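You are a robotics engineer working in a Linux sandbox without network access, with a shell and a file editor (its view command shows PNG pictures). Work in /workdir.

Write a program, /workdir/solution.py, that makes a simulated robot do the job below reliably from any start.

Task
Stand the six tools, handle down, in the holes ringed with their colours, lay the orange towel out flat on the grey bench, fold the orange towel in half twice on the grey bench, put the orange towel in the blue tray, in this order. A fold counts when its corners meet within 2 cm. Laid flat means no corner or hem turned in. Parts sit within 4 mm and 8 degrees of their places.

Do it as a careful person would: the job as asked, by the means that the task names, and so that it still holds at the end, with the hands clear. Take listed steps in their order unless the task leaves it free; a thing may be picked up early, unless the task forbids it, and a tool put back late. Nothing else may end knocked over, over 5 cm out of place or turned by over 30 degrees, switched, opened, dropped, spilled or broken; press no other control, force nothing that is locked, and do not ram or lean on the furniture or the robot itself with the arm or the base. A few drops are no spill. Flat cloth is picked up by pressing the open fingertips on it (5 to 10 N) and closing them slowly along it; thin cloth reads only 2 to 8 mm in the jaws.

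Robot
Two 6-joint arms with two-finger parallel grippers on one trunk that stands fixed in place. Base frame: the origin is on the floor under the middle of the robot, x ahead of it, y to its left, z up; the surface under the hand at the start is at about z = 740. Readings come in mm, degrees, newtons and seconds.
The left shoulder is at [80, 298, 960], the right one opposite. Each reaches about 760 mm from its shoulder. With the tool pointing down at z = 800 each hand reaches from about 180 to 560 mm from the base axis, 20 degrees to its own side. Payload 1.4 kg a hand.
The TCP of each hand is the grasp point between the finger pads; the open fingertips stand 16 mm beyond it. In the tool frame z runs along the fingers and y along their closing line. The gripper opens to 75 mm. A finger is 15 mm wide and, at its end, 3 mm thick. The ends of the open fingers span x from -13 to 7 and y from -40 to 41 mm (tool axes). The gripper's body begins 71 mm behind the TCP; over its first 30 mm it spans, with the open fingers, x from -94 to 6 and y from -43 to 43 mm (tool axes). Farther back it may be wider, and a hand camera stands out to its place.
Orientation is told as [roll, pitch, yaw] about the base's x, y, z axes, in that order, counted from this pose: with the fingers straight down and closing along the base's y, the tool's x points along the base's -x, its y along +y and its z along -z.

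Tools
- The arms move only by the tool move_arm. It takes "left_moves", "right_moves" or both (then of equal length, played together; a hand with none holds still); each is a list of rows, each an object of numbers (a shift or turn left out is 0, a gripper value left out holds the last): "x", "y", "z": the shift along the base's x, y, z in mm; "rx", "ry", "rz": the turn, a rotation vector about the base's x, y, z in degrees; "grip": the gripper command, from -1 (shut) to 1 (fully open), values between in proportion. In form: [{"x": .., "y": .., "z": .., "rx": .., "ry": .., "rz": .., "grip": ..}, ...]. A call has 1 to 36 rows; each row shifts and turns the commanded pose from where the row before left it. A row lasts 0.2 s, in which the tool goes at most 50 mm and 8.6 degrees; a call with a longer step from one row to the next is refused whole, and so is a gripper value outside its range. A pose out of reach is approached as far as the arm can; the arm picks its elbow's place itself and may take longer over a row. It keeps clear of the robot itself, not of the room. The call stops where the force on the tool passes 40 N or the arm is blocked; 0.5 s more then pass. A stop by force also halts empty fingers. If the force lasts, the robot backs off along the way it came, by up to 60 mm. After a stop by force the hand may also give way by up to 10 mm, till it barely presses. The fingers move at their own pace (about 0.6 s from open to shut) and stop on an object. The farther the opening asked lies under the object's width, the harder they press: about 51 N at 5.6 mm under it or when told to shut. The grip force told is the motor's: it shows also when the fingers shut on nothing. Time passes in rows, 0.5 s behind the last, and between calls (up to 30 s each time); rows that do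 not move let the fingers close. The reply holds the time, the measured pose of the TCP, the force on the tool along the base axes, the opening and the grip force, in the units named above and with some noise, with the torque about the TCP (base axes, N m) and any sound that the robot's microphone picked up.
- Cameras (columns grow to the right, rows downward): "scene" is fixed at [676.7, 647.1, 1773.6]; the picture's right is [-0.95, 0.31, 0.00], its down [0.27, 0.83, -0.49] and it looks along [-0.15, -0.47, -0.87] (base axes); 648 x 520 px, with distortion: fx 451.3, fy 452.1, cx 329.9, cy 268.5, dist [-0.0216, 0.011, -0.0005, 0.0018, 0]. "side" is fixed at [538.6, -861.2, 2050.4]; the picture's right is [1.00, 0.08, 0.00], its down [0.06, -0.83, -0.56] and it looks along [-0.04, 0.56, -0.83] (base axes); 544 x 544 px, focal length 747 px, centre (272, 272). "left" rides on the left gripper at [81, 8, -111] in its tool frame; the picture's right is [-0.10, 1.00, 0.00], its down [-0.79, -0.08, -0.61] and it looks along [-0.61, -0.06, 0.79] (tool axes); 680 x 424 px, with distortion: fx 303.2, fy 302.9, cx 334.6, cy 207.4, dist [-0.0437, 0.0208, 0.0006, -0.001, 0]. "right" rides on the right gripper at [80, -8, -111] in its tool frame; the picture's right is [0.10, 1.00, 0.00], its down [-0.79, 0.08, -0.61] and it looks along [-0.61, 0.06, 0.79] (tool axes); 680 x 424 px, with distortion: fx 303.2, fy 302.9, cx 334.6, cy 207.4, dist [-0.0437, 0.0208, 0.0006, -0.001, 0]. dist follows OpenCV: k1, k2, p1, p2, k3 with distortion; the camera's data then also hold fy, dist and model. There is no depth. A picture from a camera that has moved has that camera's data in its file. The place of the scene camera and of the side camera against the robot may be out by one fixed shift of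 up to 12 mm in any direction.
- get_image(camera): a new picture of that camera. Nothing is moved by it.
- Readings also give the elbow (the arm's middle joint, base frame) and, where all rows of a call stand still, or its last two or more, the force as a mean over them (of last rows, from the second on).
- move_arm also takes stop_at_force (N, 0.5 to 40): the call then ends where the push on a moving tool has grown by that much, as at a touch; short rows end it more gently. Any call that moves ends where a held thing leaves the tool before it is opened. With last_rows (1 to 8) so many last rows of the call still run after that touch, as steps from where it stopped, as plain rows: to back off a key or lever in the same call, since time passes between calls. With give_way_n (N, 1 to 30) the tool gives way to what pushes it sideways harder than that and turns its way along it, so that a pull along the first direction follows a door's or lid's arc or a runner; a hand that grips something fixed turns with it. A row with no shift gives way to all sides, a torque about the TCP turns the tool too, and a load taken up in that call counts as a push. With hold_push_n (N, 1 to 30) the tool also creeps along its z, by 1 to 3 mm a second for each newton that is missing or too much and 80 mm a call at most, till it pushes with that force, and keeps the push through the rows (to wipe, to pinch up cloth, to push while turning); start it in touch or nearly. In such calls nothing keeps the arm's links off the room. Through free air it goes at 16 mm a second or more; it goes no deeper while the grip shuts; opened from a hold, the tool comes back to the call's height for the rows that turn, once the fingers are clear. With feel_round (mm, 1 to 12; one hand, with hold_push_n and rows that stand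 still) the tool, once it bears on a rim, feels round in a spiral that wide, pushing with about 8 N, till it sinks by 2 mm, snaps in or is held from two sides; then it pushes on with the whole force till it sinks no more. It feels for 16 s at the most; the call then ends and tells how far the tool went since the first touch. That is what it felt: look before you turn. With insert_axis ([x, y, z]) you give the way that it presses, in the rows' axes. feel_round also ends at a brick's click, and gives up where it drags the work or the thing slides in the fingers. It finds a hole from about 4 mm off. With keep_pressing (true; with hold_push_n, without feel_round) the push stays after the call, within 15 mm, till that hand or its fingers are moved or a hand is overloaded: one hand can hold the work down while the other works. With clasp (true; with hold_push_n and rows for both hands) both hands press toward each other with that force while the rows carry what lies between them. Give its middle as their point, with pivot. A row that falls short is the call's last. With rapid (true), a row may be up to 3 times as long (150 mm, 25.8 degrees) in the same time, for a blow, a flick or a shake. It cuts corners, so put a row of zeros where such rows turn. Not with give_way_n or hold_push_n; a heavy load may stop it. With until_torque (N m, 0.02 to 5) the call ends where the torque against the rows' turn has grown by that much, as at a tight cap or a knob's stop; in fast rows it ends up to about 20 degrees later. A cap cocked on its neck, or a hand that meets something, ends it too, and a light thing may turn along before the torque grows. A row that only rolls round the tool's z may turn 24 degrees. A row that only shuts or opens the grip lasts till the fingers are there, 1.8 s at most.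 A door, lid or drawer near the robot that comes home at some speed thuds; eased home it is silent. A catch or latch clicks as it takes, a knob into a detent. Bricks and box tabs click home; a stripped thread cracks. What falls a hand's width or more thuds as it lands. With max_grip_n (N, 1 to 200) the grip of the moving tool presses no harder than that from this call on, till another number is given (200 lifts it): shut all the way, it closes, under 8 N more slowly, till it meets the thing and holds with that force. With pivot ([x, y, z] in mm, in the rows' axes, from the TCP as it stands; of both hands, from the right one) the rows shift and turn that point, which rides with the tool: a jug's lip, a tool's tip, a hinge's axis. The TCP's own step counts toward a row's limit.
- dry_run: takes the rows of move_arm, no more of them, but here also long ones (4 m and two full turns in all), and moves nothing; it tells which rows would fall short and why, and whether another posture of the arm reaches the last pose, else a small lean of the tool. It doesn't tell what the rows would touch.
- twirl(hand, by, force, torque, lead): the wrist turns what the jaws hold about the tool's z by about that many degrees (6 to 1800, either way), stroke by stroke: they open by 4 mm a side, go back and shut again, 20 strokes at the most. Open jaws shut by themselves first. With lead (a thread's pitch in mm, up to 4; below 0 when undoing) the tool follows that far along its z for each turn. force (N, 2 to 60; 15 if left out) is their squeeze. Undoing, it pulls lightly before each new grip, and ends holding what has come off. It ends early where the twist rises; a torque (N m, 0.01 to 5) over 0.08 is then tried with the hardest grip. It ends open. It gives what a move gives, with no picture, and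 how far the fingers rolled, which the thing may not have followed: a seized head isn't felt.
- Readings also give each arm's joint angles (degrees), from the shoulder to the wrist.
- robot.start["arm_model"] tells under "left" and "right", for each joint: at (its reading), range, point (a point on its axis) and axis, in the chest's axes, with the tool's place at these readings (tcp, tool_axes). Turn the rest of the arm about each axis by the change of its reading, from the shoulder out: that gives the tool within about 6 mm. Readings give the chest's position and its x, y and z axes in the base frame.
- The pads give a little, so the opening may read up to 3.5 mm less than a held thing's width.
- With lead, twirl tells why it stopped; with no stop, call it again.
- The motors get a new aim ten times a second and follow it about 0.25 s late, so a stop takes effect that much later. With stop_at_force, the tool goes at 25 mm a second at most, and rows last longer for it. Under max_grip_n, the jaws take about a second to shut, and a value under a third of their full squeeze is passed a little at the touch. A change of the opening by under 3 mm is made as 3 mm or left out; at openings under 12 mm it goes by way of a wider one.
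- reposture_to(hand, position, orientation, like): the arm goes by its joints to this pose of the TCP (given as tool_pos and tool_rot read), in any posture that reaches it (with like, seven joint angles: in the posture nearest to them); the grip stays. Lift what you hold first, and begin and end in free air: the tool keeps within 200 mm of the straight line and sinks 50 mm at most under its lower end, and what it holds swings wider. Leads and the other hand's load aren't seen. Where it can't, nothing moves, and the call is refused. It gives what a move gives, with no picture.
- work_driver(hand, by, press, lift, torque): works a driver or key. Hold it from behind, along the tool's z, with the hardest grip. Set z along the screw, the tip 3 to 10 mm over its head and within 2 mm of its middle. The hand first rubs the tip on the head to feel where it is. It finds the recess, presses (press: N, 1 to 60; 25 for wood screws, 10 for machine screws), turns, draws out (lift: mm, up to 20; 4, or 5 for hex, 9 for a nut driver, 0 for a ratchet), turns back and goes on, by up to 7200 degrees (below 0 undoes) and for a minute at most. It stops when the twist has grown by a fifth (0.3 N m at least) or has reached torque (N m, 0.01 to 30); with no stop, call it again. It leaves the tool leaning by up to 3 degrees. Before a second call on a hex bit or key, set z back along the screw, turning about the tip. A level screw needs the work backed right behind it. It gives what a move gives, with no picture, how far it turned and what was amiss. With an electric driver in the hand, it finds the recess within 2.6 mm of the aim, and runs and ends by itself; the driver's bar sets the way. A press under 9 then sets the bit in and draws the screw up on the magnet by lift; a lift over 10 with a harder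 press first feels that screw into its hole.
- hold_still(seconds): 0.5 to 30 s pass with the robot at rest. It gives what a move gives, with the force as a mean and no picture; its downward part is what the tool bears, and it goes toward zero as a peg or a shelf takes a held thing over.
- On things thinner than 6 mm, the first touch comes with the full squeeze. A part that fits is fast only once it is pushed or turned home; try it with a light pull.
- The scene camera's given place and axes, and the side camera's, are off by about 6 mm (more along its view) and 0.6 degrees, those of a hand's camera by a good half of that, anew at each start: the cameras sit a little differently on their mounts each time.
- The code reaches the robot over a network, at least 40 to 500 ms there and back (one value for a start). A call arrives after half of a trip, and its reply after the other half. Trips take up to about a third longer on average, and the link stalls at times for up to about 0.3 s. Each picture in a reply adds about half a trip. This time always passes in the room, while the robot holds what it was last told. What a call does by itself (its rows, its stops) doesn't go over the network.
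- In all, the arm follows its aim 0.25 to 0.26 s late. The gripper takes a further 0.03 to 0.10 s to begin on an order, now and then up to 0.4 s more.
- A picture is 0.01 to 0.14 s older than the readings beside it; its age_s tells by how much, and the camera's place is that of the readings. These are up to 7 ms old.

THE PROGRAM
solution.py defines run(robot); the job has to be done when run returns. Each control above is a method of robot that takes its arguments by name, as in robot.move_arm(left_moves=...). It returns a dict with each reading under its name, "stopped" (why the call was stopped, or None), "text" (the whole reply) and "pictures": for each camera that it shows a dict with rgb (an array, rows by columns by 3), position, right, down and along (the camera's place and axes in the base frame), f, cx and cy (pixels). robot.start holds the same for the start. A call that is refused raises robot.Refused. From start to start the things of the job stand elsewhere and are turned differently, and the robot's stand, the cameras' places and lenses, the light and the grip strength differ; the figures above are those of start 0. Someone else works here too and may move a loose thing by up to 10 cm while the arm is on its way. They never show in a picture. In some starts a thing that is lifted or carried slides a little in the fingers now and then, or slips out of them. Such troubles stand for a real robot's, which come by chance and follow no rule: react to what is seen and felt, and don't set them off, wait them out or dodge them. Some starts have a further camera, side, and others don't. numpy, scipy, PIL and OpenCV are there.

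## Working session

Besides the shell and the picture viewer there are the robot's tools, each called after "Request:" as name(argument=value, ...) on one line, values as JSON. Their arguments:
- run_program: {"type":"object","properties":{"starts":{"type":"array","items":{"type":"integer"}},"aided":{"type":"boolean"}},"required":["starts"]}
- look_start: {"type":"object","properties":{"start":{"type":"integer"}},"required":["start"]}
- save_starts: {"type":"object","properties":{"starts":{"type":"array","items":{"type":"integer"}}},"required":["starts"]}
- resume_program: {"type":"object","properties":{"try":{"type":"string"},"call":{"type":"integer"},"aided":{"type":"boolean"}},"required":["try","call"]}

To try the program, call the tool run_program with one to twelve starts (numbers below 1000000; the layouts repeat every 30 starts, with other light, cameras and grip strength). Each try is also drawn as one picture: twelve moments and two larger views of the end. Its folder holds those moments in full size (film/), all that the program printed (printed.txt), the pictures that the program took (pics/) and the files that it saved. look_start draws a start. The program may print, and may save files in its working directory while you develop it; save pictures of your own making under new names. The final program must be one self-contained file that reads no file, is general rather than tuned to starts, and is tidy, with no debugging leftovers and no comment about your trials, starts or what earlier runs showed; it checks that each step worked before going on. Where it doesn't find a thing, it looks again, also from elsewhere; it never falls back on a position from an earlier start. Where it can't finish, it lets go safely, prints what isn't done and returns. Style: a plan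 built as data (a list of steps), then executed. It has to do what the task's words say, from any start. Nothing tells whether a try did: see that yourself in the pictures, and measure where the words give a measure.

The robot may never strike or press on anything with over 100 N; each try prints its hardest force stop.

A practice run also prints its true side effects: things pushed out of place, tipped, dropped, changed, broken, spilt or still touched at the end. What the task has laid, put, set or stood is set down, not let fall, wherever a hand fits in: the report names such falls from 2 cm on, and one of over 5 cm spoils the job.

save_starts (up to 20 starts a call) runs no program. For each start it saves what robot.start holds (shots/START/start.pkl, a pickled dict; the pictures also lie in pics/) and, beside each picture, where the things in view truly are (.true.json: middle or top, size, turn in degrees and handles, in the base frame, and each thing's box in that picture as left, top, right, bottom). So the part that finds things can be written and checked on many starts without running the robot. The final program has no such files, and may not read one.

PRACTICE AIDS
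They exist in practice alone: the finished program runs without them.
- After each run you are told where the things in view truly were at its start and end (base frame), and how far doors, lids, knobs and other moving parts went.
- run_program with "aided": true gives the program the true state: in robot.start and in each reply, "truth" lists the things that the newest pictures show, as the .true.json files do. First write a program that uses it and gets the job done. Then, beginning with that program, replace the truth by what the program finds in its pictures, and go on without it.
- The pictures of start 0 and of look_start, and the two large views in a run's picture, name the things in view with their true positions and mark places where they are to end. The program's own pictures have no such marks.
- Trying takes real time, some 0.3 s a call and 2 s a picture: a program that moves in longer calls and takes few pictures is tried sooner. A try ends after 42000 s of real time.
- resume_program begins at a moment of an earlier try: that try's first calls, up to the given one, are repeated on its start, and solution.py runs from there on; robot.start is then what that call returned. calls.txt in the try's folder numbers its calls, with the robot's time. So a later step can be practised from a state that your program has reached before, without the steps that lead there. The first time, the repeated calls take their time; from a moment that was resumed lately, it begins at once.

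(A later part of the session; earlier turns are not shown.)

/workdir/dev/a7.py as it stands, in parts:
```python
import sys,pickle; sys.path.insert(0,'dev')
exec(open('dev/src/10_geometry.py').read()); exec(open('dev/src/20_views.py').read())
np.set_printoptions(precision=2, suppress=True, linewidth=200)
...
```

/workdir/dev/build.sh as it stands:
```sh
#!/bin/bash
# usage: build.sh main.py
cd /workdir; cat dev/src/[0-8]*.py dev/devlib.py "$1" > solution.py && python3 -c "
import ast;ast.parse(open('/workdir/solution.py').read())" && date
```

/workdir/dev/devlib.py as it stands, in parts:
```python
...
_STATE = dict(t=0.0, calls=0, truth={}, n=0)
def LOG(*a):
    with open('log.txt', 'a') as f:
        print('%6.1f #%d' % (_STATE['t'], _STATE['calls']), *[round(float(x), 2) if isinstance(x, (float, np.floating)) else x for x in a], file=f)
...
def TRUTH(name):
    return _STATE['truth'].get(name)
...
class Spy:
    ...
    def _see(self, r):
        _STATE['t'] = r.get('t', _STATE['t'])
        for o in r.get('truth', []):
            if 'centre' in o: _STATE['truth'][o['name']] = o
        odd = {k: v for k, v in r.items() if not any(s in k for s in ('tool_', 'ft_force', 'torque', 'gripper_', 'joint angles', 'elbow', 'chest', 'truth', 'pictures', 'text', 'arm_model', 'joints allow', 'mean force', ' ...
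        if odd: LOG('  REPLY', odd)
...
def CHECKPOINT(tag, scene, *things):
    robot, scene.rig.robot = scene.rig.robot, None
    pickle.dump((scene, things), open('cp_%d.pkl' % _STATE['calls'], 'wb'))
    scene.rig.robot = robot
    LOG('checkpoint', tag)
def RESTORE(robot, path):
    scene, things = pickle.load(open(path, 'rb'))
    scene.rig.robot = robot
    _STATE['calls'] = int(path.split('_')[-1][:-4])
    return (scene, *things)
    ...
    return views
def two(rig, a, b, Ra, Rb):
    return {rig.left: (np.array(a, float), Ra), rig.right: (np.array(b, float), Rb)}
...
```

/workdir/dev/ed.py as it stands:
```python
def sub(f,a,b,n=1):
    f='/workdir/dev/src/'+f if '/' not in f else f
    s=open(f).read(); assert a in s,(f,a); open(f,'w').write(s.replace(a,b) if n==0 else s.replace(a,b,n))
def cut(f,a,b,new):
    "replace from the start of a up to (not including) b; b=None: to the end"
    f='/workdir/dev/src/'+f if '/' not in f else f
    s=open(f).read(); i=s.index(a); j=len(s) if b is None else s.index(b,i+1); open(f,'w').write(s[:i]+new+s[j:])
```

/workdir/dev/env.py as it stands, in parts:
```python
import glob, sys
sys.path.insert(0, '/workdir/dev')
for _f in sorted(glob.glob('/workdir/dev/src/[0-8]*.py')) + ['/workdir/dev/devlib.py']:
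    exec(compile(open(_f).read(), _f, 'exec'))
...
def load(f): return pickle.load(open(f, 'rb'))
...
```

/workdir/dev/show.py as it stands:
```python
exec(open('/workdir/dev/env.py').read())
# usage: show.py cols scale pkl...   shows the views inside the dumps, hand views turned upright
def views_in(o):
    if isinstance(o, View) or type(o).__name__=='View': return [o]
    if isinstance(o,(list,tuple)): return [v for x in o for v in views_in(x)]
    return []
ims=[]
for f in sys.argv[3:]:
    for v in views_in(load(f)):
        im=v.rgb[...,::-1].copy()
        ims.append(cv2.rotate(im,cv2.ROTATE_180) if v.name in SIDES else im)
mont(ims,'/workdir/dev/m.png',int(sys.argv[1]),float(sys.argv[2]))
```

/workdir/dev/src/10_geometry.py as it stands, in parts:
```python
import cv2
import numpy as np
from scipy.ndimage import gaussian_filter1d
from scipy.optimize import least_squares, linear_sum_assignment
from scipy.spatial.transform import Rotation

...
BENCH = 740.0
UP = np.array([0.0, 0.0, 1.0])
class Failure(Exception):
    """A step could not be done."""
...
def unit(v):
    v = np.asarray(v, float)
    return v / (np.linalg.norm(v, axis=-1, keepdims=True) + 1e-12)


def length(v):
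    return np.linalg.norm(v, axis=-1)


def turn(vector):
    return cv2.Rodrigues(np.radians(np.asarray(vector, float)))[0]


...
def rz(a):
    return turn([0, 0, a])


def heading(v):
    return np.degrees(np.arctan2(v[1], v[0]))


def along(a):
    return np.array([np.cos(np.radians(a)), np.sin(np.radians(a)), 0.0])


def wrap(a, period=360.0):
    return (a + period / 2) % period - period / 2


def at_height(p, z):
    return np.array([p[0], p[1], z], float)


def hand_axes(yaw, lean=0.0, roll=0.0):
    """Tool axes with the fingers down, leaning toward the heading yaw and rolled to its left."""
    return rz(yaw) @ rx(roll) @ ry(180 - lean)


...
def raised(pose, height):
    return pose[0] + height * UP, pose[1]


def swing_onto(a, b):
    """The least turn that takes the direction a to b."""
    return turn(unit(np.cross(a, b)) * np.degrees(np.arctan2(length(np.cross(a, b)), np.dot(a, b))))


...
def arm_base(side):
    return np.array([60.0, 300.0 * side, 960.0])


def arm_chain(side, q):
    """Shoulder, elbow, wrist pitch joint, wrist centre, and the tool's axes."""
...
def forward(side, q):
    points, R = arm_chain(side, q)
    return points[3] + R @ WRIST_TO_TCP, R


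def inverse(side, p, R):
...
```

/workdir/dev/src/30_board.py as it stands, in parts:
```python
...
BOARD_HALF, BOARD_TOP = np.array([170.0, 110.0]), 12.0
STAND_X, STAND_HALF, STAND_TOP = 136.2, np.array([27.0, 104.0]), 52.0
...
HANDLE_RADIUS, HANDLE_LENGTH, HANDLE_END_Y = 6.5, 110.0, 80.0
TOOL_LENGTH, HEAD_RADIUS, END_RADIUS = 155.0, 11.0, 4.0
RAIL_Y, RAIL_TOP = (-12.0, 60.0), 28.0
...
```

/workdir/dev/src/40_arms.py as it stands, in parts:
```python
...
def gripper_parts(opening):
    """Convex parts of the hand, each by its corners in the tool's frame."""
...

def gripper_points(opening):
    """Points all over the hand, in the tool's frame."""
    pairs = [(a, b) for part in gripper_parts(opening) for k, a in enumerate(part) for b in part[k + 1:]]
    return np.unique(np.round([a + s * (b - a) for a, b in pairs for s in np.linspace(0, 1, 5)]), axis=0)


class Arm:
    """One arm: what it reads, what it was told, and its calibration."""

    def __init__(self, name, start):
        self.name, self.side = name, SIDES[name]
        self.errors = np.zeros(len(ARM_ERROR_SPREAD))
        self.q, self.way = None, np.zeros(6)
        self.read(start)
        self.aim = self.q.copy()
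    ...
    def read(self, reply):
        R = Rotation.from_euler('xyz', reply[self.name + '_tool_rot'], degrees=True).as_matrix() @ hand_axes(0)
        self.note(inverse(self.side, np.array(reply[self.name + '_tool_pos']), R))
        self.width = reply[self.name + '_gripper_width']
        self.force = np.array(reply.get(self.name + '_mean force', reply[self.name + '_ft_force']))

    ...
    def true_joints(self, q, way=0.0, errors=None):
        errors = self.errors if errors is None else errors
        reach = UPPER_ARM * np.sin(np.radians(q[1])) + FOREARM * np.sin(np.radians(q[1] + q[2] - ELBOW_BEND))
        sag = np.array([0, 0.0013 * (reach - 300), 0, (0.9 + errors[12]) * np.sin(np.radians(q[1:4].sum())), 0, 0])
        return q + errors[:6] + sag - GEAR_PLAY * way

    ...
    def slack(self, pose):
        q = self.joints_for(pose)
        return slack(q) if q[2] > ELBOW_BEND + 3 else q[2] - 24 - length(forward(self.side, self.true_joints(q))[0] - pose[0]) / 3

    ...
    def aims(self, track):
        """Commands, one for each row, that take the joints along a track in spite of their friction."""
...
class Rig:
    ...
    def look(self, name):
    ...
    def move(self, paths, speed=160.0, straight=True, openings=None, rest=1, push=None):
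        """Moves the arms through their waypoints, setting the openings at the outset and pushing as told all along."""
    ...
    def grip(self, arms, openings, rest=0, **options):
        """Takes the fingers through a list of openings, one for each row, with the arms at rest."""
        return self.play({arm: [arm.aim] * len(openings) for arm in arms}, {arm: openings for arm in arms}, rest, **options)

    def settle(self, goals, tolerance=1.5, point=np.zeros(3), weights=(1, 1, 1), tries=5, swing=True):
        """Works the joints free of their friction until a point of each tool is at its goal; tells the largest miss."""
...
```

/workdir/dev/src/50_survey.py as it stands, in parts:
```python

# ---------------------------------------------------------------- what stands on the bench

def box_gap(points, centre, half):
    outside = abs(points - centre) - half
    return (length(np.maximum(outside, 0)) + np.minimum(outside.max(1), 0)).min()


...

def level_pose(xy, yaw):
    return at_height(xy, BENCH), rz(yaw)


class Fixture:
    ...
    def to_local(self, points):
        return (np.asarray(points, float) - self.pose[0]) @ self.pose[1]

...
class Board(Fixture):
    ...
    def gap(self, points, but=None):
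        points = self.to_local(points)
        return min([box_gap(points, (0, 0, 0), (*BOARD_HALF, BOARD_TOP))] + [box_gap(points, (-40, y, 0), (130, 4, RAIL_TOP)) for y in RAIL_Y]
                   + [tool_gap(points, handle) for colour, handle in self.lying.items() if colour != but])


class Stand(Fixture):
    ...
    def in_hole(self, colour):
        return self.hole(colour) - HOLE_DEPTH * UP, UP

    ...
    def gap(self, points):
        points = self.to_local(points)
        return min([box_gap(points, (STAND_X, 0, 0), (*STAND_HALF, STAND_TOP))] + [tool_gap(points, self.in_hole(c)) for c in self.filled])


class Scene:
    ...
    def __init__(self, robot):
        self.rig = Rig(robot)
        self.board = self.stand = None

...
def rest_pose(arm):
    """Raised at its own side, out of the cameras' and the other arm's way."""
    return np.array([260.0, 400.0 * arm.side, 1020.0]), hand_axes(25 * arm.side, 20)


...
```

```bash
cd /workdir; python3 - <<'EOF'
import sys; sys.path.insert(0,'dev')
from ed import *
sub('10_geometry.py','import cv2\n','from functools import lru_cache\n\nimport cv2\n')
sub('10_geometry.py','from scipy.spatial.transform','from scipy.spatial.distance import cdist\nfrom scipy.spatial.transform')
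cut('40_arms.py','def gripper_points','class Arm','''@lru_cache(maxsize=None)
def gripper_points(opening, count=5):
    """Points all over the hand, in the tool's frame."""
    pairs = [(a, b) for part in gripper_parts(opening) for k, a in enumerate(part) for b in part[k + 1:]]
    return np.unique(np.round([a + s * (b - a) for a, b in pairs for s in np.linspace(0, 1, count)]), axis=0)


def body_of(side, pose, opening):
    """Centres and radii of balls that cover the hand and its arm."""
    (shoulder, elbow, pitch, wrist), _ = arm_chain(side, inverse(side, *pose))
    links = [(shoulder + elbow) / 2, *np.linspace(elbow, pitch, 5), wrist]
    hand = pose[0] + gripper_points(5 * round(opening / 5), 3) @ pose[1].T
    return np.vstack([links, hand]), np.append([35, 45, 32, 32, 35, 55, 42], np.zeros(len(hand)))


''')
cut('50_survey.py','def box_gap','def level_pose','''PLATFORM = (0, 0, 828), (168, 435, 35)  # middle and half size of the slab that the arms stand on
TRAY_HALF, TRAY_WALL, TRAY_TOP, TRAY_FLOOR = np.array([150.0, 120.0]), 6.0, 30.0, 4.0


def box_gap(points, centre, half):
    outside = abs(points - centre) - half
    return length(np.maximum(outside, 0)) + np.minimum(outside.max(-1), 0)


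def tool_gap(points, handle):
    end, axis = handle
    s = np.clip((points - end) @ axis, 0, TOOL_LENGTH)
    return length(points - end - np.outer(s, axis)) - np.where(s > HANDLE_LENGTH + 15, HEAD_RADIUS, HANDLE_RADIUS)


''')
sub('50_survey.py','''        return min([box_gap(points, (0, 0, 0), (*BOARD_HALF, BOARD_TOP))] + [box_gap(points, (-40, y, 0), (130, 4, RAIL_TOP)) for y in RAIL_Y]
                   + [tool_gap(points, handle) for colour, handle in self.lying.items() if colour != but])''',
'''        return np.min([box_gap(points, (0, 0, 0), (*BOARD_HALF, BOARD_TOP))] + [box_gap(points, (-40, y, 0), (130, 4, RAIL_TOP)) for y in RAIL_Y]
                      + [tool_gap(points, handle) for colour, handle in self.lying.items() if colour != but], axis=0)''')
sub('50_survey.py','''        return min([box_gap(points, (STAND_X, 0, 0), (*STAND_HALF, STAND_TOP))] + [tool_gap(points, self.in_hole(c)) for c in self.filled])''',
'''        return np.min([box_gap(points, (STAND_X, 0, 0), (*STAND_HALF, STAND_TOP))] + [tool_gap(points, self.in_hole(c)) for c in self.filled], axis=0)


class Tray(Fixture):
    """The tray, in a frame on the bench under its middle, x along its length."""

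    def gap(self, points):
        points = self.to_local(points)
        wall = abs(box_gap(points[:, :2], 0, TRAY_HALF - TRAY_WALL / 2)) - TRAY_WALL / 2
        return np.maximum(wall, points[:, 2] - TRAY_TOP)''')
cut('50_survey.py','        self.board = self.stand = None','# ------','''        self.board = self.stand = self.tray = None

    def gap(self, points, but=None):
        """How far each point is from the rigid things on the bench."""
        return np.min([self.board.gap(points, but)] + [thing.gap(points) for thing in (self.stand, self.tray) if thing and thing is not but], axis=0)

    def clearance(self, points, but=None):
        """The least distance of these points from the bench and the rigid things on it."""
        return min(points[:, 2].min() - BENCH, self.gap(points, but).min())

    def room(self, arm, pose, opening, other=None, but=None):
        """The least distance of an arm from the things, the robot and the other arm; the fingertips may touch the bench."""
        centres, radii = body_of(arm.side, pose, opening)
        gaps = np.minimum(self.gap(centres, but), box_gap(centres, *PLATFORM))
        behind_tips = (centres - pose[0]) @ pose[1][:, 2] < -20
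        room = min((gaps - radii).min(), centres[behind_tips, 2].min() - BENCH)
        if other is not None:
            others, sizes = body_of(-arm.side, other, 45)
            room = min(room, (cdist(centres, others[::2]) - radii[:, None] - sizes[::2]).min() - 16)
        return room


''')
EOF
cat > dev/src/65_reach.py <<'EOF'


# ---------------------------------------------------------------- choosing poses and ways that are clear

ROOM_WANTED, SLACK_WANTED = 9.0, 7.0


def tips_at(point, R):
    """The pose in which the ends of the fingers are at this point, with their lowest corner at its height."""
    return point - 16 * R[:, 2] + 7 * abs(R[2, 0]) * UP, R


def tips_of(pose):
    return pose[0] - tips_at(np.zeros(3), pose[1])[0]


def yaw_of(R):
    """The heading that the hand has once it is set upright."""
    return heading((swing_onto(R[:, 2], -UP) @ R)[:, 1]) - 90


def cheapest(scene, arm, options, opening, other, but=None):
    """The cost and pose of the best of the options (cost, pose), with want of reach or room added to their costs."""
    best = (np.inf, None)
    for cost, pose in sorted(options, key=lambda option: option[0]):
        if cost >= best[0]:
            break
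        cost += 10 * max(SLACK_WANTED - arm.slack(pose), 0) ** 1.5
        if cost < best[0]:
            cost += 6 * max(ROOM_WANTED - scene.room(arm, pose, opening, other, but), 0) ** 1.5
            best = min(best, (cost, pose), key=lambda b: b[0])
    return best


def free_pose(scene, arm, point, R, opening, other=None, last=None):
    """The pose with the fingertips at the point that is turned least from R, and from the last one, yet in reach and clear."""
    out, options = heading(point - arm_base(arm.side)), []
    for lean in range(-16, 90, 8):
        for roll in (0, -15, 15, -30, 30):
            tilt = turn(roll * along(out)) @ turn(-lean * along(out + 90))
            for swerve in range(-90, 91, 15):
                axes = tilt @ rz(swerve) @ R
                change = 0 if last is None else np.degrees(np.arccos(np.clip((np.trace(axes @ last.T) - 1) / 2, -1, 1)))
                options.append((abs(swerve) + 0.5 * abs(lean) + 0.8 * abs(roll) + 0.3 * change, tips_at(point, axes)))
    cost, pose = cheapest(scene, arm, options, opening, other)
    if cost > 400:
        raise Failure('the %s hand has no room or reach there' % arm.name)
    return pose


def travel(scene, goals, openings=None, rest=3):
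    """Takes hands to their goals by a way that is high enough to be clear."""
    rig = scene.rig
    best = (-np.inf, None)
    for height in (70, 130, 200, 270):
        paths = {}
        for arm, goal in goals.items():
            ends = [(tips_of(pose), pose[1]) for pose in (arm.pose, goal)]
            paths[arm] = [free_pose(scene, arm, at_height(p, max(p[2], BENCH + height)), R, arm.width) for p, R in ends] + [goal]
        tracks = rig.tracks(paths, 160, straight=False)
        poses = {arm: [forward(arm.side, arm.true_joints(q)) for q in track] for arm, track in tracks.items()}
        rooms = [min(scene.room(arm, poses[arm][k], max(arm.width, (openings or {}).get(arm, 0)), poses[rig.other(arm)][k] if len(goals) > 1 else rig.other(arm).pose)
                     for arm in goals) for k in range(len(next(iter(poses.values()))))]
        spare = min(rooms) - min(rooms[0], rooms[-1], 2 * ROOM_WANTED)
        best = max(best, (spare, paths), key=lambda b: b[0])
        if spare > -3:
            break
    LOG('   travel', height, best[0], min(rooms))
    rig.move(best[1], straight=False, openings=openings, rest=rest)


def carry(scene, ways, speed=130.0, rest=1):
    """Takes the fingertips of shut hands straight through points, each with the heading that the hand should have there."""
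    rig = scene.rig
    last = {arm: arm.pose for arm in rig.arms.values()}
    paths = {arm: [] for arm in ways}
    for k in range(len(next(iter(ways.values())))):
        legs = {arm: (tips_of(last[arm]), ways[arm][k][0], ways[arm][k - 1][1] if k else ways[arm][0][1] + wrap(yaw_of(last[arm][1]) - ways[arm][0][1]), ways[arm][k][1]) for arm in ways}
        steps = 1 + int(max(max(length(b - a) / 110, abs(yaw_b - yaw_a) / 50) for a, b, yaw_a, yaw_b in legs.values()))
        for share in np.arange(1, steps + 1) / steps:
            for arm, (a, b, yaw_a, yaw_b) in legs.items():
                other = rig.other(arm)
                last[arm] = free_pose(scene, arm, a + share * (b - a), hand_axes(yaw_a + share * (yaw_b - yaw_a)), 5, None if other in ways and len(paths[other]) <= len(paths[arm]) else last[other], last[arm][1])
                paths[arm].append(last[arm])
    LOG('   carry', {arm.name[0]: [(round(yaw_of(p[1])), round(np.degrees(np.arccos(-p[1][2, 2]))), round(arm.slack(p)), round(scene.room(arm, p, 5))) for p in path] for arm, path in paths.items()})
    return rig.move(paths, speed, rest=rest)
EOF
cat > dev/src/70_cloth.py <<'EOF'


# ---------------------------------------------------------------- handling cloth

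PINCH_OPENING = 42.0


def pinch_pose(scene, arm, point, closing, other, later=None):
    """The cost and pose for a pinch at a point, closing as nearly along this heading as reach and room allow.

    later is a turn that the hand is to make afterwards, and where."""
    options = []
    for yaw in closing + np.arange(-180, 180, 10):
        cost = abs(wrap(yaw + 90 - closing, 180))
        if later:
            swing = heading(point - arm_base(arm.side))
            cost += 0.6 * max(abs(swing + wrap(yaw - swing) + later[0] - heading(later[1] - arm_base(arm.side))) - 100, 0)
        options += [(cost + 0.4 * abs(lean), tips_at(point, hand_axes(yaw, lean))) for lean in (0, 8, 16, 22, 28, 33, 38, -8, -16)]
    return cheapest(scene, arm, options, PINCH_OPENING, other)


def pinch(rig, grips, opening=PINCH_OPENING, force=6.0, steps=6):
    """Presses the open fingertips on the cloth and closes them slowly; grips gives each arm's pose in touch with the bench."""
    rig.move({arm: [raised(pose, 22)] for arm, pose in grips.items()}, openings=dict.fromkeys(grips, opening), rest=2)
    rig.settle({arm: raised(pose, 22) for arm, pose in grips.items()}, 2.5, weights=(1, 1, 0.3), tries=2)
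    rig.move({arm: [raised(pose, 3)] for arm, pose in grips.items()}, speed=45, rest=1)
    rig.move({arm: [raised(pose, 1)] for arm, pose in grips.items()}, push=-force * UP, rest=2)
    LOG('  press', *[x for arm, pose in grips.items() for x in (arm.pose[0] - pose[0], arm.force)])
    rig.grip(list(grips), list(np.linspace(opening, 13, steps + 1)[1:]) + [0], rest=2)
    LOG('  shut', *[x for arm, pose in grips.items() for x in (arm.pose[0] - pose[0], arm.force, arm.width)])
EOF
python3 - <<'EOF'
import sys; sys.path.insert(0,'/workdir/dev')
from ed import *
sub('/workdir/dev/devlib.py',"    scene.rig.robot = robot\n    _STATE['calls'] =","    scene.rig.robot = robot\n    if getattr(scene, 'tray', None) is None:\n        scene.tray = None\n    _STATE['calls'] =")
sub('/workdir/dev/devlib.py',"'mean force', 'taken'))","'mean force', 'taken', 'stops so far', 'stopped in'))")
sub('/workdir/dev/devlib.py',"def two(rig","def TRUE_TRAY(scene):\n    o = TRUTH('blue tray') or _STATE['places']['blue tray']\n    scene.tray = Tray(level_pose(o.get('centre', o.get('top')), wrap(o['yaw'] + 90, 180)))\ndef P(*a): return np.array(a, float)\ndef two(rig")
sub('/workdir/dev/devlib.py',"            if 'centre' in o:","            if 'top' in o: _STATE.setdefault('places', {})[o['name']] = o\n            if 'centre' in o:")
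EOF
cat > dev/t4.py <<'EOF'

def run(robot):
    robot = Spy(robot)
    scene, = RESTORE(robot, '/workdir/runs/012_start6/cp_70.pkl'); rig = scene.rig; L, R = rig.left, rig.right
    rig.look('scene'); TRUE_TRAY(scene)
    carry(scene, {L: [(P(440, 220, 1010), -10)], R: [(P(440, -220, 1010), 10)]}, rest=3)
    carry(scene, {L: [(P(430, 215, 960), -10), (P(290, 195, 850), -10)], R: [(P(430, -215, 960), 10), (P(290, -195, 850), 10)]}, speed=90)
    carry(scene, {R: [(P(270, -160, 755), 10)]}, speed=90)
    rig.grip([R], [35], rest=1)
    carry(scene, {R: [(P(270, -200, 860), 10)]}, rest=2)
    SNAP(rig, 'let', ['scene', 'right'])
    CHECKPOINT('let', scene)
    c = TOWEL(); b = c[1]
    inward = heading(unit(c[0] - b) * [1, 1, 0] + unit(c[2] - b) * [1, 1, 0])
    cost, pose = pinch_pose(scene, R, at_height(b + 14 * along(inward), BENCH), inward, L.pose)
    LOG('inward', inward, cost, yaw_of(pose[1]))
    travel(scene, {R: raised(pose, 60)})
    SNAP(rig, 'hover', ['right'])
    pinch(rig, {R: pose}, steps=3)
    SNAP(rig, 'shut', ['right'])
    y = yaw_of(pose[1])
    carry(scene, {L: [(P(290, 195, 870), -10), (P(380, 130, 1000), -30), (P(560, 130, 1150), -45)], R: [(tips_of(raised(pose, 70)), y), (P(400, -110, 1000), 90), (P(560, -130, 1150), 90)]}, rest=5)
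    LOG(L.pose[0], R.pose[0], L.force, R.force, L.width, R.width)
    SNAP(rig, 'edge', ['scene', 'side', 'right', 'left'])
    CHECKPOINT('edge', scene)
    carry(scene, {L: [(P(610, 135, 1100), -45), (P(255, 135, 770), -45), (P(235, 135, 748), -45)], R: [(P(610, -135, 1100), 90), (P(255, -135, 770), 100), (P(235, -135, 748), 100)]}, speed=110, rest=2)
    SNAP(rig, 'down', ['scene', 'right', 'left'])
    rig.grip([L, R], [35], rest=2)
    carry(scene, {a: [(tips_of(a.pose) + [0, 10 * a.side, 70], yaw_of(a.pose[1]))] for a in (L, R)}, rest=2)
    SNAP(rig, 'off', ['right', 'left'])
    travel(scene, {a: rest_pose(a) for a in (L, R)})
    SNAP(rig, 'flat')
    CHECKPOINT('flat', scene)
EOF
dev/build.sh dev/t4.py
cat >> dev/env.py <<'EOF'
class Fake:
    "a robot that goes exactly where it is told"
    Refused = Exception
    def __init__(self, scene): self.scene = scene
def fake(scene):
    rig = scene.rig
    def play(aims, grips=None, rest=0, **k):
        for a in aims:
            a.aim = aims[a][-1]; a.q = a.aim.copy()
            if grips and a in grips: a.width = max(grips[a][-1], 4)
        return True
    rig.play = play
    for a in rig.arms.values(): a.aims = lambda track: track
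EOF
cat > dev/c3.py <<'EOF'
exec(open('/workdir/dev/env.py').read())
scene,_=load('/workdir/runs/012_start6/cp_70.pkl'); fake(scene); rig=scene.rig; L,R=rig.left,rig.right
scene.tray=Tray(level_pose((511,-317),-1))
print(len(gripper_points(45,3)))
src=open('/workdir/dev/t4.py').read().split('TRUE_TRAY(scene)\n')[1]
SNAP=CHECKPOINT=lambda *a:None
TOWEL=lambda:np.array([[306, 149, 844], [431, 66, 743], [274, -198, 755], [484, -78, 748.]])
t=time.time()
exec('if 1:\n'+src); print(time.time()-t)
EOF
python3 dev/c3.py
```

```text
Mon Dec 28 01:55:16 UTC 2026
348
   carry {'l': [(-10, 16, 13, 185)], 'r': [(10, 16, 13, 185)]}
   carry {'l': [(-10, 8, 14, 180), (-10, 0, 22, 129), (-10, 0, 38, 86)], 'r': [(10, 8, 14, 180), (10, 0, 22, 135), (10, 0, 38, 80)]}
   carry {'r': [(10, 0, 41, 17)]}
   carry {'r': [(10, 0, 43, 64), (10, 0, 36, 90)]}
inward -161.59 0.98 -71.59
   travel 70 0.0 -12.96
  press [-10.7 -12.5 -22.2] [ 0.6  1.3 -2. ]
  shut [-10.7 -12.5 -22.2] [ 0.6  1.3 -2. ] 4
   carry {'l': [(-10, 0, 33, 103), (-15, 0, 25, 138), (-20, 0, 16, 173), (-25, 8, 16, 189), (-30, 16, 17, 190), (-35, 24, 12, 184), (-40, 40, 23, 184), (-45, 56, 27, 184)], 'r': [(-72, 15, 13, 97), (-31, 0, 10, 136), (9, 8, 18, 160), (50, 8, 11, 170), (90, 16, 18, 189), (90, 24, 16, 186), (90, 32, 11, 177), (90, 48, 20, 180)]}
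[ 546.7  132.4 1164.1] [ 548.  -132.  1162.4] [ 3.4 -1.4  1.4] [ 0.6  1.3 -2. ] 4.8 4
   carry {'l': [(-45, 56, 30, 177), (-45, 32, 20, 169), (-45, 16, 17, 174), (-45, 0, 16, 155), (-45, 0, 37, 111), (-45, 0, 44, 32), (-45, 0, 39, 10)], 'r': [(90, 48, 24, 173), (-268, 24, 9, 163), (-266, 8, 8, 170), (-264, 0, 19, 132), (-262, 0, 39, 66), (-260, 0, 39, 28), (-260, 0, 34, 8)]}
   carry {'l': [(-45, 0, 43, 48)], 'r': [(-260, 0, 38, 34)]}
   travel 70 4.9 22.9
1.4087674617767334
```

```bash
cd /workdir; python3 - <<'EOF'
import sys; sys.path.insert(0,'dev')
from ed import *
cut('65_reach.py','def cheapest','def free_pose','''def cheapest(scene, arm, options, opening, other, lifts=(0,), but=None):
    """The cost and pose of the best of the options (cost, pose); want of reach or room, at each of the lifts, adds to the cost."""
    best = (np.inf, None)
    for cost, pose in sorted(options, key=lambda option: option[0]):
        if cost >= best[0]:
            break
        cost += 10 * max(SLACK_WANTED - min(arm.slack(raised(pose, lift)) for lift in lifts), 0) ** 1.5
        if cost < best[0]:
            cost += 6 * max(ROOM_WANTED - min(scene.room(arm, raised(pose, lift), opening, other, but) for lift in lifts), 0) ** 1.5
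            best = min(best, (cost, pose), key=lambda b: b[0])
    return best


''')
sub('70_cloth.py','options, PINCH_OPENING, other)','options, PINCH_OPENING, other, (0, 60))')
sub('/workdir/dev/t4.py',"inward, L.pose)","inward, L.pose, (45, P(235, -135, 740)))")
EOF
python3 dev/c3.py | sed -n 5,8p; dev/build.sh dev/t4.py
```

```text
   carry {'r': [(10, 0, 43, 64), (10, 0, 36, 90)]}
inward -161.59 6.4 -71.59
   travel 70 0.0 9.93
  press [-11.5 -15.5 -25.2] [ 0.6  1.3 -2. ]
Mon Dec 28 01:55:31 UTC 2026
```

Request:
resume_program(try="runs/012_start6", call=70, aided=true)

```text
start 6: the program ran to its end; ended at 196 s after 35 calls; force stops 0; side effects: none; picture: runs/015_start6/film.png
truly, at the start (base frame, mm): tool stand middle [601.0, 297.0, 772.0], turned -96.0 degrees; red mop brush middle [318.0, 330.0, 770.0], turned -6.0 degrees; blue ball stylus middle [361.0, 327.0, 770.0], turned -6.0 degrees; yellow sponge stick middle [403.0, 322.0, 770.0], turned -6.0 degrees; green rubber shaper middle [447.0, 320.0, 770.0], turned -6.0 degrees; purple liner brush middle [489.0, 312.0, 770.0], turned -6.0 degrees; black hole punch middle [532.0, 307.0, 770.0], turned -6.0 degrees; orange towel middle [459.0, 23.0, 762.0], its own corners [[385.0, 69.0, 743.0], [453.0, -39.0, 745.0], [578.0, -75.0, 747.0], [444.0, 84.0, 764.0]], 30% lying open; grey bench top [480.0, 15.0, 740.0], turned -90.0 degrees; blue tray top [511.0, -317.0, 744.0], turned -91.0 degrees; tool board middle [466.0, 312.0, 754.0], turned -96.0 degrees
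truly, at the end (base frame, mm): tool stand middle [601.0, 297.0, 772.0], turned -96.0 degrees; red mop brush middle [318.0, 330.0, 770.0], turned -6.0 degrees; blue ball stylus middle [361.0, 327.0, 770.0], turned -6.0 degrees; yellow sponge stick middle [403.0, 322.0, 770.0], turned -6.0 degrees; green rubber shaper middle [447.0, 320.0, 770.0], turned -6.0 degrees; purple liner brush middle [489.0, 312.0, 770.0], turned -6.0 degrees; black hole punch middle [532.0, 307.0, 770.0], turned -6.0 degrees; orange towel middle [347.0, 9.0, 747.0], its own corners [[193.0, 140.0, 760.0], [242.0, -125.0, 749.0], [520.0, -98.0, 743.0], [474.0, 185.0, 743.0]], 71% lying open; grey bench top [480.0, 15.0, 740.0], turned -90.0 degrees; blue tray top [511.0, -317.0, 744.0], turned -91.0 degrees; tool board middle [466.0, 312.0, 754.0], turned -96.0 degrees; blue tray middle [511.0, -317.0, 755.0], turned -91.0 degrees
```

```bash
cd /workdir; cut -c1-300 runs/015_start6/log.txt | grep -v carry; python3 dev/show.py 4 0.72 runs/015_start6/d00[1-7]*.pkl
```

```text
 134.6 #78 SNAP 1 let [[286, 197, 847], [407, 58, 743], [193, -209, 743], [437, -82, 748]] 0.44 865.0 {}
 134.6 #78 checkpoint let
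 134.6 #78 inward -174.11 8.8 -264.11
 134.6 #78    travel 70 -1.13 9.44
 139.2 #80 SNAP 2 hover [[286, 197, 847], [407, 58, 743], [193, -209, 743], [437, -82, 748]] 0.44 865.0 {}
 144.1 #84   press [-0.8 -0.9 -0.8] [-2.6 -2.5  5.5]
 151.3 #85   shut [-4.4 -4.  -1. ] [-2.3 -2.1  7.6] 4.4
 151.3 #86 SNAP 3 shut [[286, 197, 847], [389, 54, 742], [194, -206, 743], [439, -85, 748]] 0.44 865.0 {}
 178.6 #90 [ 545.5  123.2 1164.7] [ 542.8 -125.6 1155.4] [-2.8 -0.5 -2. ] [3.6 3.3 2.6] 4.6 2.5
 178.6 #94 SNAP 4 edge [[558, 116, 1157], [553, -118, 1146], [505, -129, 763], [592, 116, 806]] 0.11 1168.0 {}
 178.6 #94 checkpoint edge
 186.4 #98 SNAP 5 down [[241, 118, 747], [242, -117, 747], [525, -101, 743], [485, 183, 743]] 0.69 767.0 {}
 189.6 #102 SNAP 6 off [[194, 140, 760], [242, -125, 749], [520, -98, 743], [474, 185, 743]] 0.71 769.0 {}
 189.6 #102    travel 70 2.67 20.67
 195.4 #105 SNAP 7 flat [[193, 140, 760], [242, -125, 749], [520, -98, 743], [474, 185, 743]] 0.71 769.0 {}
 195.4 #105 checkpoint flat
```

View /workdir/dev/m.png

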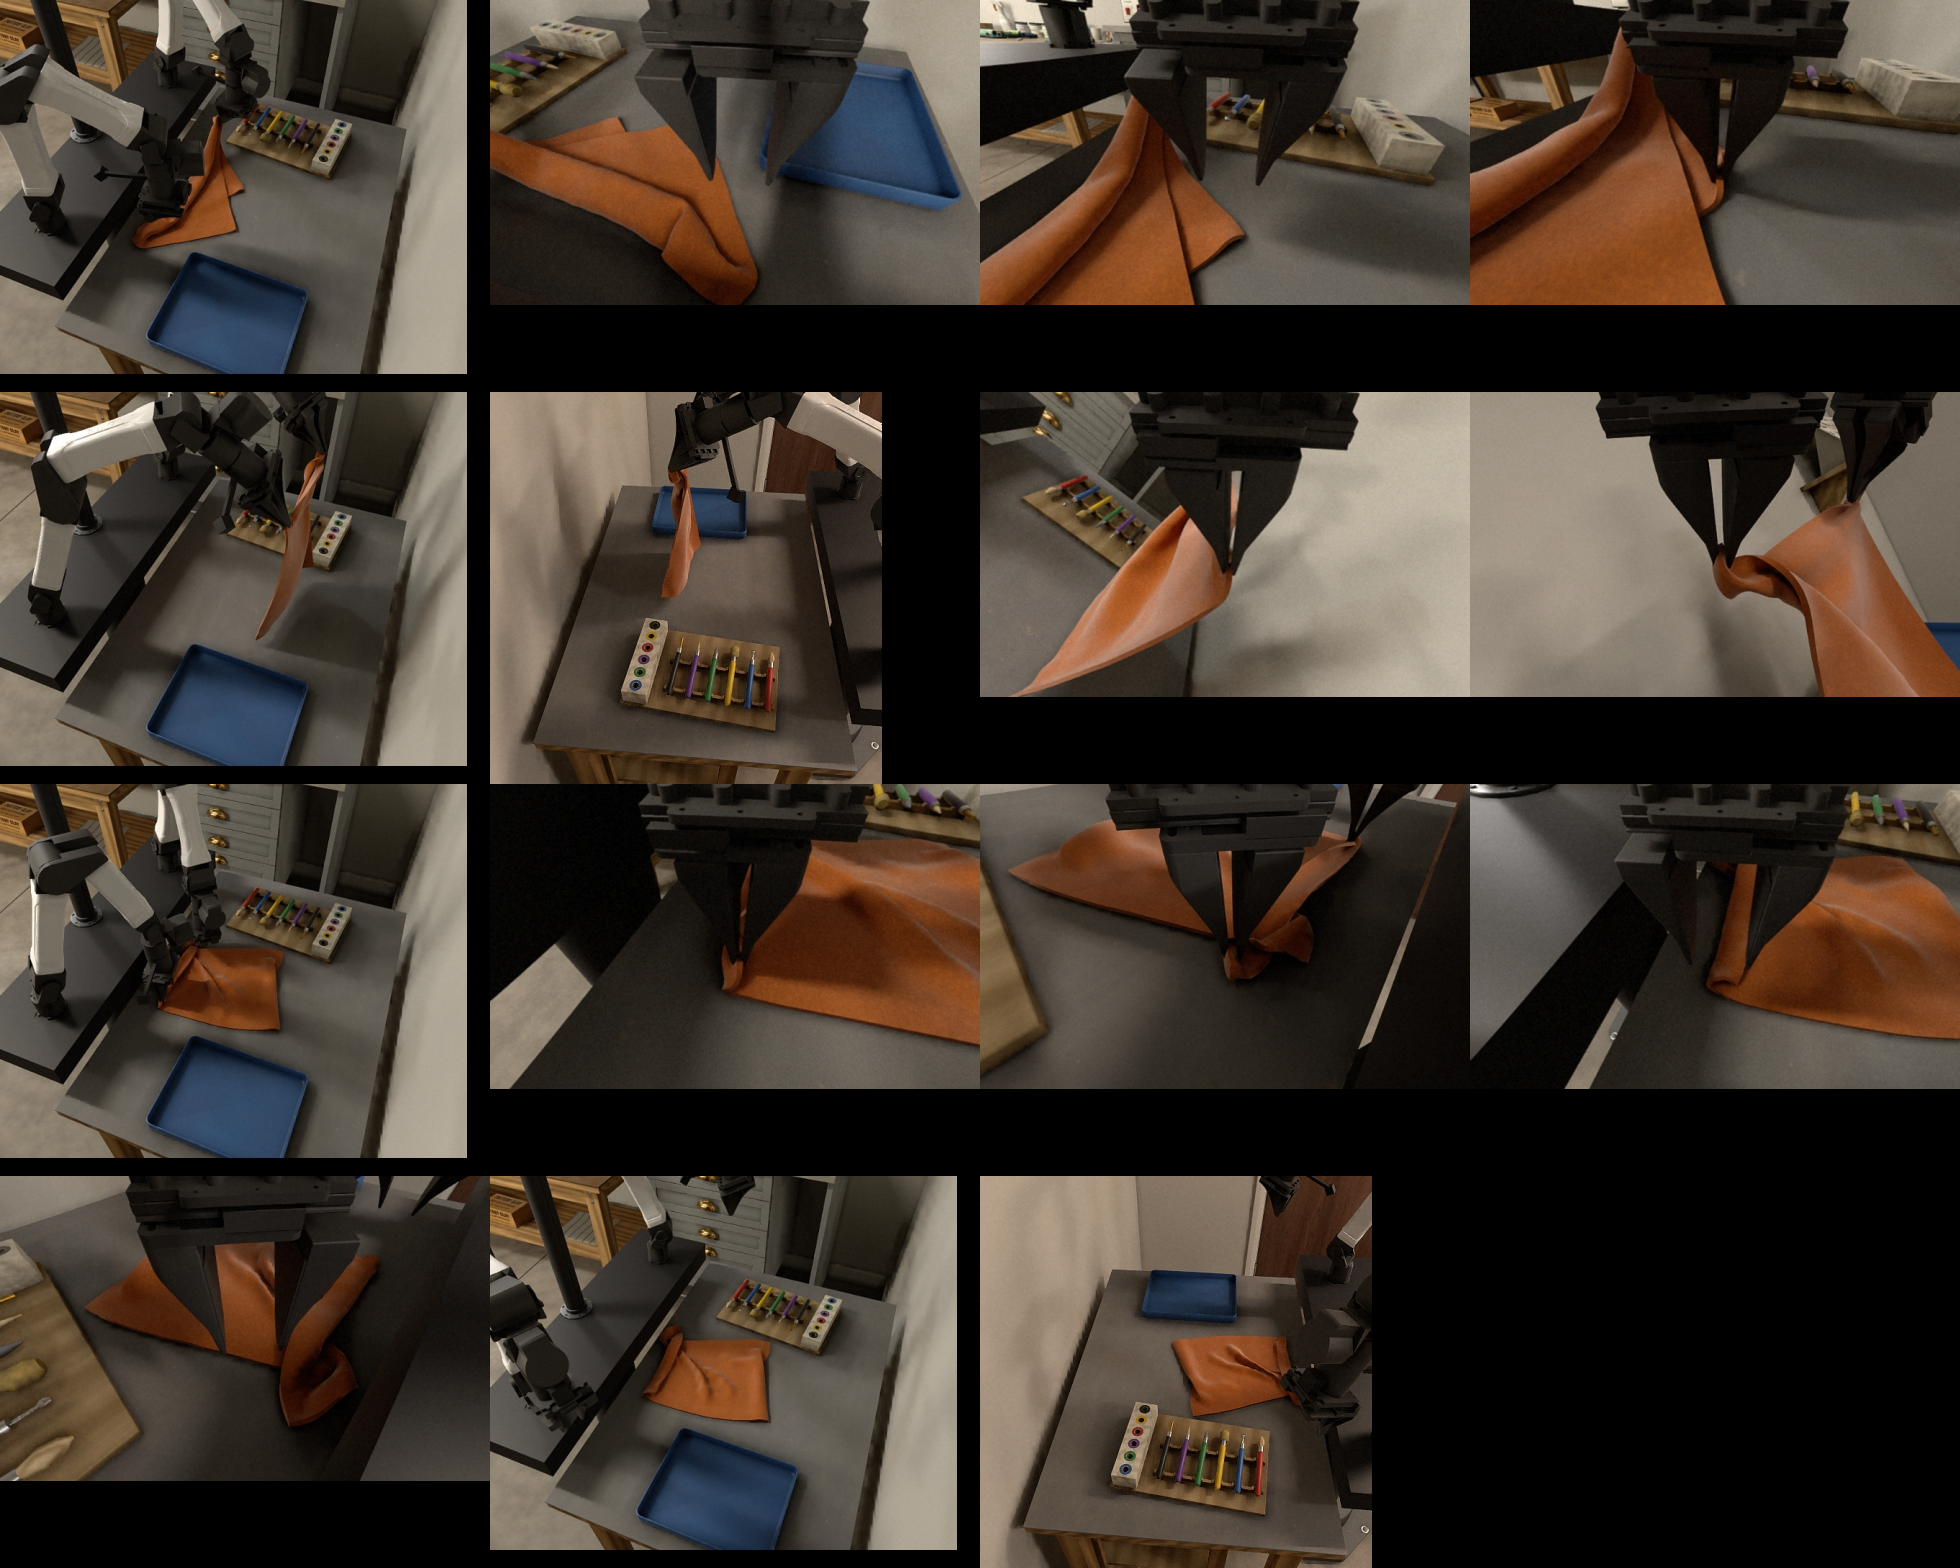

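```bash
cd /workdir; python3 - <<'EOF'
import sys; sys.path.insert(0,'dev')
from ed import *
sub('65_reach.py','return heading((swing_onto(R[:, 2], -UP) @ R)[:, 1]) - 90','return wrap(heading((swing_onto(R[:, 2], -UP) @ R)[:, 1]) - 90)')
sub('65_reach.py',"ways[arm][k - 1][1] if k else ways[arm][0][1] + wrap(yaw_of(last[arm][1]) - ways[arm][0][1]), ways","ways[arm][k - 1][1] if k else yaw_of(last[arm][1]), ways")
EOF
cat > dev/t4.py <<'EOF'

def run(robot):
    robot = Spy(robot)
    scene, = RESTORE(robot, '/workdir/runs/012_start6/cp_70.pkl'); rig = scene.rig; L, R = rig.left, rig.right
    rig.look('scene'); TRUE_TRAY(scene)
    carry(scene, {L: [(P(310, 220, 1010), 0)], R: [(P(310, -220, 1010), 0)]}, rest=3)
    carry(scene, {L: [(P(325, 215, 960), 0), (P(480, 180, 860), 0)], R: [(P(325, -215, 960), 0), (P(480, -180, 860), 0)]}, speed=90)
    SNAP(rig, 'tips', ['scene'])
    carry(scene, {R: [(P(500, -130, 760), 0)]}, speed=90)
    rig.grip([R], [35], rest=1)
    carry(scene, {R: [(P(500, -160, 860), 0)]}, rest=2)
    SNAP(rig, 'let', ['scene', 'right'])
    CHECKPOINT('let', scene)
    c = TOWEL(); b = c[1]
    inward = heading(unit(c[0] - b) * [1, 1, 0] + unit(c[2] - b) * [1, 1, 0])
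    cost, pose = pinch_pose(scene, R, at_height(b + 14 * along(inward), BENCH), inward - 20, L.pose, (45, P(235, -135, 740)))
    LOG('inward', inward, cost, yaw_of(pose[1]))
    travel(scene, {R: raised(pose, 60)})
    SNAP(rig, 'hover', ['right'])
    pinch(rig, {R: pose}, steps=3)
    SNAP(rig, 'shut', ['right'])
    y = yaw_of(pose[1])
    carry(scene, {L: [(P(470, 180, 900), 0), (P(450, 135, 1050), 45), (P(620, 138, 1150), 70)], R: [(tips_of(raised(pose, 70)), y), (P(420, -125, 1050), y + 20), (P(620, -138, 1150), y + 10)]}, rest=5)
    LOG(L.pose[0], R.pose[0], L.force, R.force, L.width, R.width)
    SNAP(rig, 'edge', ['scene', 'side', 'right', 'left'])
    CHECKPOINT('edge', scene)
    carry(scene, {L: [(P(640, 138, 1110), 70), (P(270, 138, 770), 50), (P(235, 138, 748), 45)], R: [(P(640, -138, 1110), y + 10), (P(270, -138, 770), y + 35), (P(235, -138, 748), y + 45)]}, speed=110, rest=2)
    SNAP(rig, 'down', ['scene', 'right', 'left'])
    rig.grip([L, R], [35], rest=2)
    carry(scene, {a: [(tips_of(a.pose) + [0, 10 * a.side, 70], yaw_of(a.pose[1]))] for a in (L, R)}, rest=2)
    SNAP(rig, 'off', ['right', 'left'])
    travel(scene, {a: rest_pose(a) for a in (L, R)})
    SNAP(rig, 'flat')
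    CHECKPOINT('flat', scene)
EOF
sed -i 's/^TOWEL=.*/TOWEL=lambda:np.array([[480, 180, 844], [340, 56, 743], [500, -150, 755], [370, -78, 748.]])/' dev/c3.py; python3 dev/c3.py; dev/build.sh dev/t4.py
```

```text
348
   carry {'l': [(-13, 16, 10, 192), (0, 8, 9, 194)], 'r': [(13, 16, 9, 192), (0, 8, 9, 194)]}
   carry {'l': [(0, 0, 12, 179), (0, 0, 17, 135), (0, 0, 13, 92)], 'r': [(0, 0, 12, 179), (0, 0, 17, 140), (0, 0, 13, 90)]}
   carry {'r': [(0, 0, 18, 40), (0, 0, 21, 47)]}
   carry {'r': [(0, 8, 23, 90)]}
inward -9.18 3.2 60.82
   travel 70 15.25 33.25
  press [ -8.7  -7.4 -16.7] [ 0.6  1.3 -2. ]
  shut [ -8.7  -7.4 -16.7] [ 0.6  1.3 -2. ] 4
   carry {'l': [(0, 8, 21, 129), (15, 8, 11, 168), (30, 16, 14, 180), (45, 24, 17, 188), (53, 32, 19, 183), (62, 40, 15, 174), (70, 56, 27, 178)], 'r': [(61, 8, 33, 106), (67, 0, 8, 148), (74, 8, 9, 173), (81, 24, 17, 190), (77, 32, 17, 184), (74, 48, 33, 184), (71, 64, 35, 182)]}
[ 606.7  139.5 1159.3] [ 605.5 -139.9 1160.7] [ 3.4 -1.4  1.4] [ 0.6  1.3 -2. ] 4.8 4
   carry {'l': [(70, 56, 34, 177), (66, 32, 25, 173), (62, 16, 20, 177), (58, 0, 17, 155), (54, 0, 38, 110), (50, 0, 37, 41), (45, 0, 29, 10)], 'r': [(71, 56, 19, 169), (76, 32, 13, 162), (81, 16, 17, 172), (86, 0, 16, 136), (91, 0, 37, 68), (96, 0, 41, 50), (106, 8, 41, 9)]}
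   carry {'l': [(45, 0, 34, 48)], 'r': [(106, 0, 36, 29)]}
   travel 70 0.6 18.6
1.4902026653289795
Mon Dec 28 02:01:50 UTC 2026
```

Request:
resume_program(try="runs/012_start6", call=70, aided=true)

```text
start 6: the program ran to its end; ended at 181 s after 32 calls; force stops 0; side effects: none; picture: runs/016_start6/film.png
truly, at the start (base frame, mm): tool stand middle [601.0, 297.0, 772.0], turned -96.0 degrees; red mop brush middle [318.0, 330.0, 770.0], turned -6.0 degrees; blue ball stylus middle [361.0, 327.0, 770.0], turned -6.0 degrees; yellow sponge stick middle [403.0, 322.0, 770.0], turned -6.0 degrees; green rubber shaper middle [447.0, 320.0, 770.0], turned -6.0 degrees; purple liner brush middle [489.0, 312.0, 770.0], turned -6.0 degrees; black hole punch middle [532.0, 307.0, 770.0], turned -6.0 degrees; orange towel middle [459.0, 23.0, 762.0], its own corners [[385.0, 69.0, 743.0], [453.0, -39.0, 745.0], [578.0, -75.0, 747.0], [444.0, 84.0, 764.0]], 30% lying open; grey bench top [480.0, 15.0, 740.0], turned -90.0 degrees; blue tray top [511.0, -317.0, 744.0], turned -91.0 degrees; tool board middle [466.0, 312.0, 754.0], turned -96.0 degrees
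truly, at the end (base frame, mm): tool stand middle [601.0, 297.0, 772.0], turned -96.0 degrees; red mop brush middle [318.0, 330.0, 770.0], turned -6.0 degrees; blue ball stylus middle [361.0, 327.0, 770.0], turned -6.0 degrees; yellow sponge stick middle [403.0, 322.0, 770.0], turned -6.0 degrees; green rubber shaper middle [447.0, 320.0, 770.0], turned -6.0 degrees; purple liner brush middle [489.0, 312.0, 770.0], turned -6.0 degrees; black hole punch middle [532.0, 307.0, 770.0], turned -6.0 degrees; orange towel middle [409.0, 7.0, 744.0], its own corners [[204.0, 140.0, 743.0], [220.0, -148.0, 752.0], [565.0, -134.0, 743.0], [512.0, 155.0, 743.0]], 88% lying open; grey bench top [480.0, 15.0, 740.0], turned -90.0 degrees; blue tray top [511.0, -317.0, 744.0], turned -91.0 degrees; tool board middle [466.0, 312.0, 754.0], turned -96.0 degrees; blue tray middle [511.0, -317.0, 755.0], turned -91.0 degrees
```

```bash
cd /workdir; cut -c1-300 runs/016_start6/log.txt | grep -v carry; python3 dev/show.py 4 0.72 runs/016_start6/d00[1-8]*.pkl
```

```text
 130.5 #74 SNAP 1 tips [[479, 178, 860], [324, 63, 751], [451, -193, 871], [285, -80, 743]] 0.38 882.0 {}
 136.3 #79 SNAP 2 let [[479, 179, 860], [324, 63, 751], [541, -189, 749], [286, -80, 743]] 0.43 879.0 {}
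 136.3 #79 checkpoint let
 136.3 #79 inward -9.9 3.2 60.1
 136.3 #79    travel 70 15.23 33.23
 140.1 #81 SNAP 3 hover [[479, 179, 860], [324, 63, 751], [541, -188, 750], [286, -80, 743]] 0.43 879.0 {}
 143.9 #84   press [ 0.   0.  -0.3] [-0.6  0.5  6.8]
 151.0 #85   shut [ 2.5 -2.1 -0.5] [-0.6 -0.4  7.2] 4.6
 151.0 #86 SNAP 4 shut [[479, 180, 860], [337, 47, 757], [541, -189, 750], [283, -80, 743]] 0.43 878.0 {}
 158.9 #87 [ 607.1  137.3 1147.2] [ 604.5 -137.4 1152. ] [ 6.  -1.5  3. ] [0.1 0.6 1.6] 4.6 2.3
 158.9 #91 SNAP 5 edge [[620, 128, 1136], [602, -145, 1152], [590, -157, 755], [623, 131, 757]] 0.09 1167.0 {}
 158.9 #91 checkpoint edge
 167.0 #95 SNAP 6 down [[231, 140, 744], [239, -146, 763], [565, -134, 743], [511, 155, 743]] 0.86 763.0 {}
 174.8 #99 SNAP 7 off [[204, 140, 743], [220, -148, 752], [565, -134, 743], [512, 155, 743]] 0.88 759.0 {}
 174.8 #99    travel 70 2.84 20.84
 180.9 #102 SNAP 8 flat [[204, 140, 743], [220, -148, 752], [565, -134, 743], [512, 155, 743]] 0.88 759.0 {}
 180.9 #102 checkpoint flat
```

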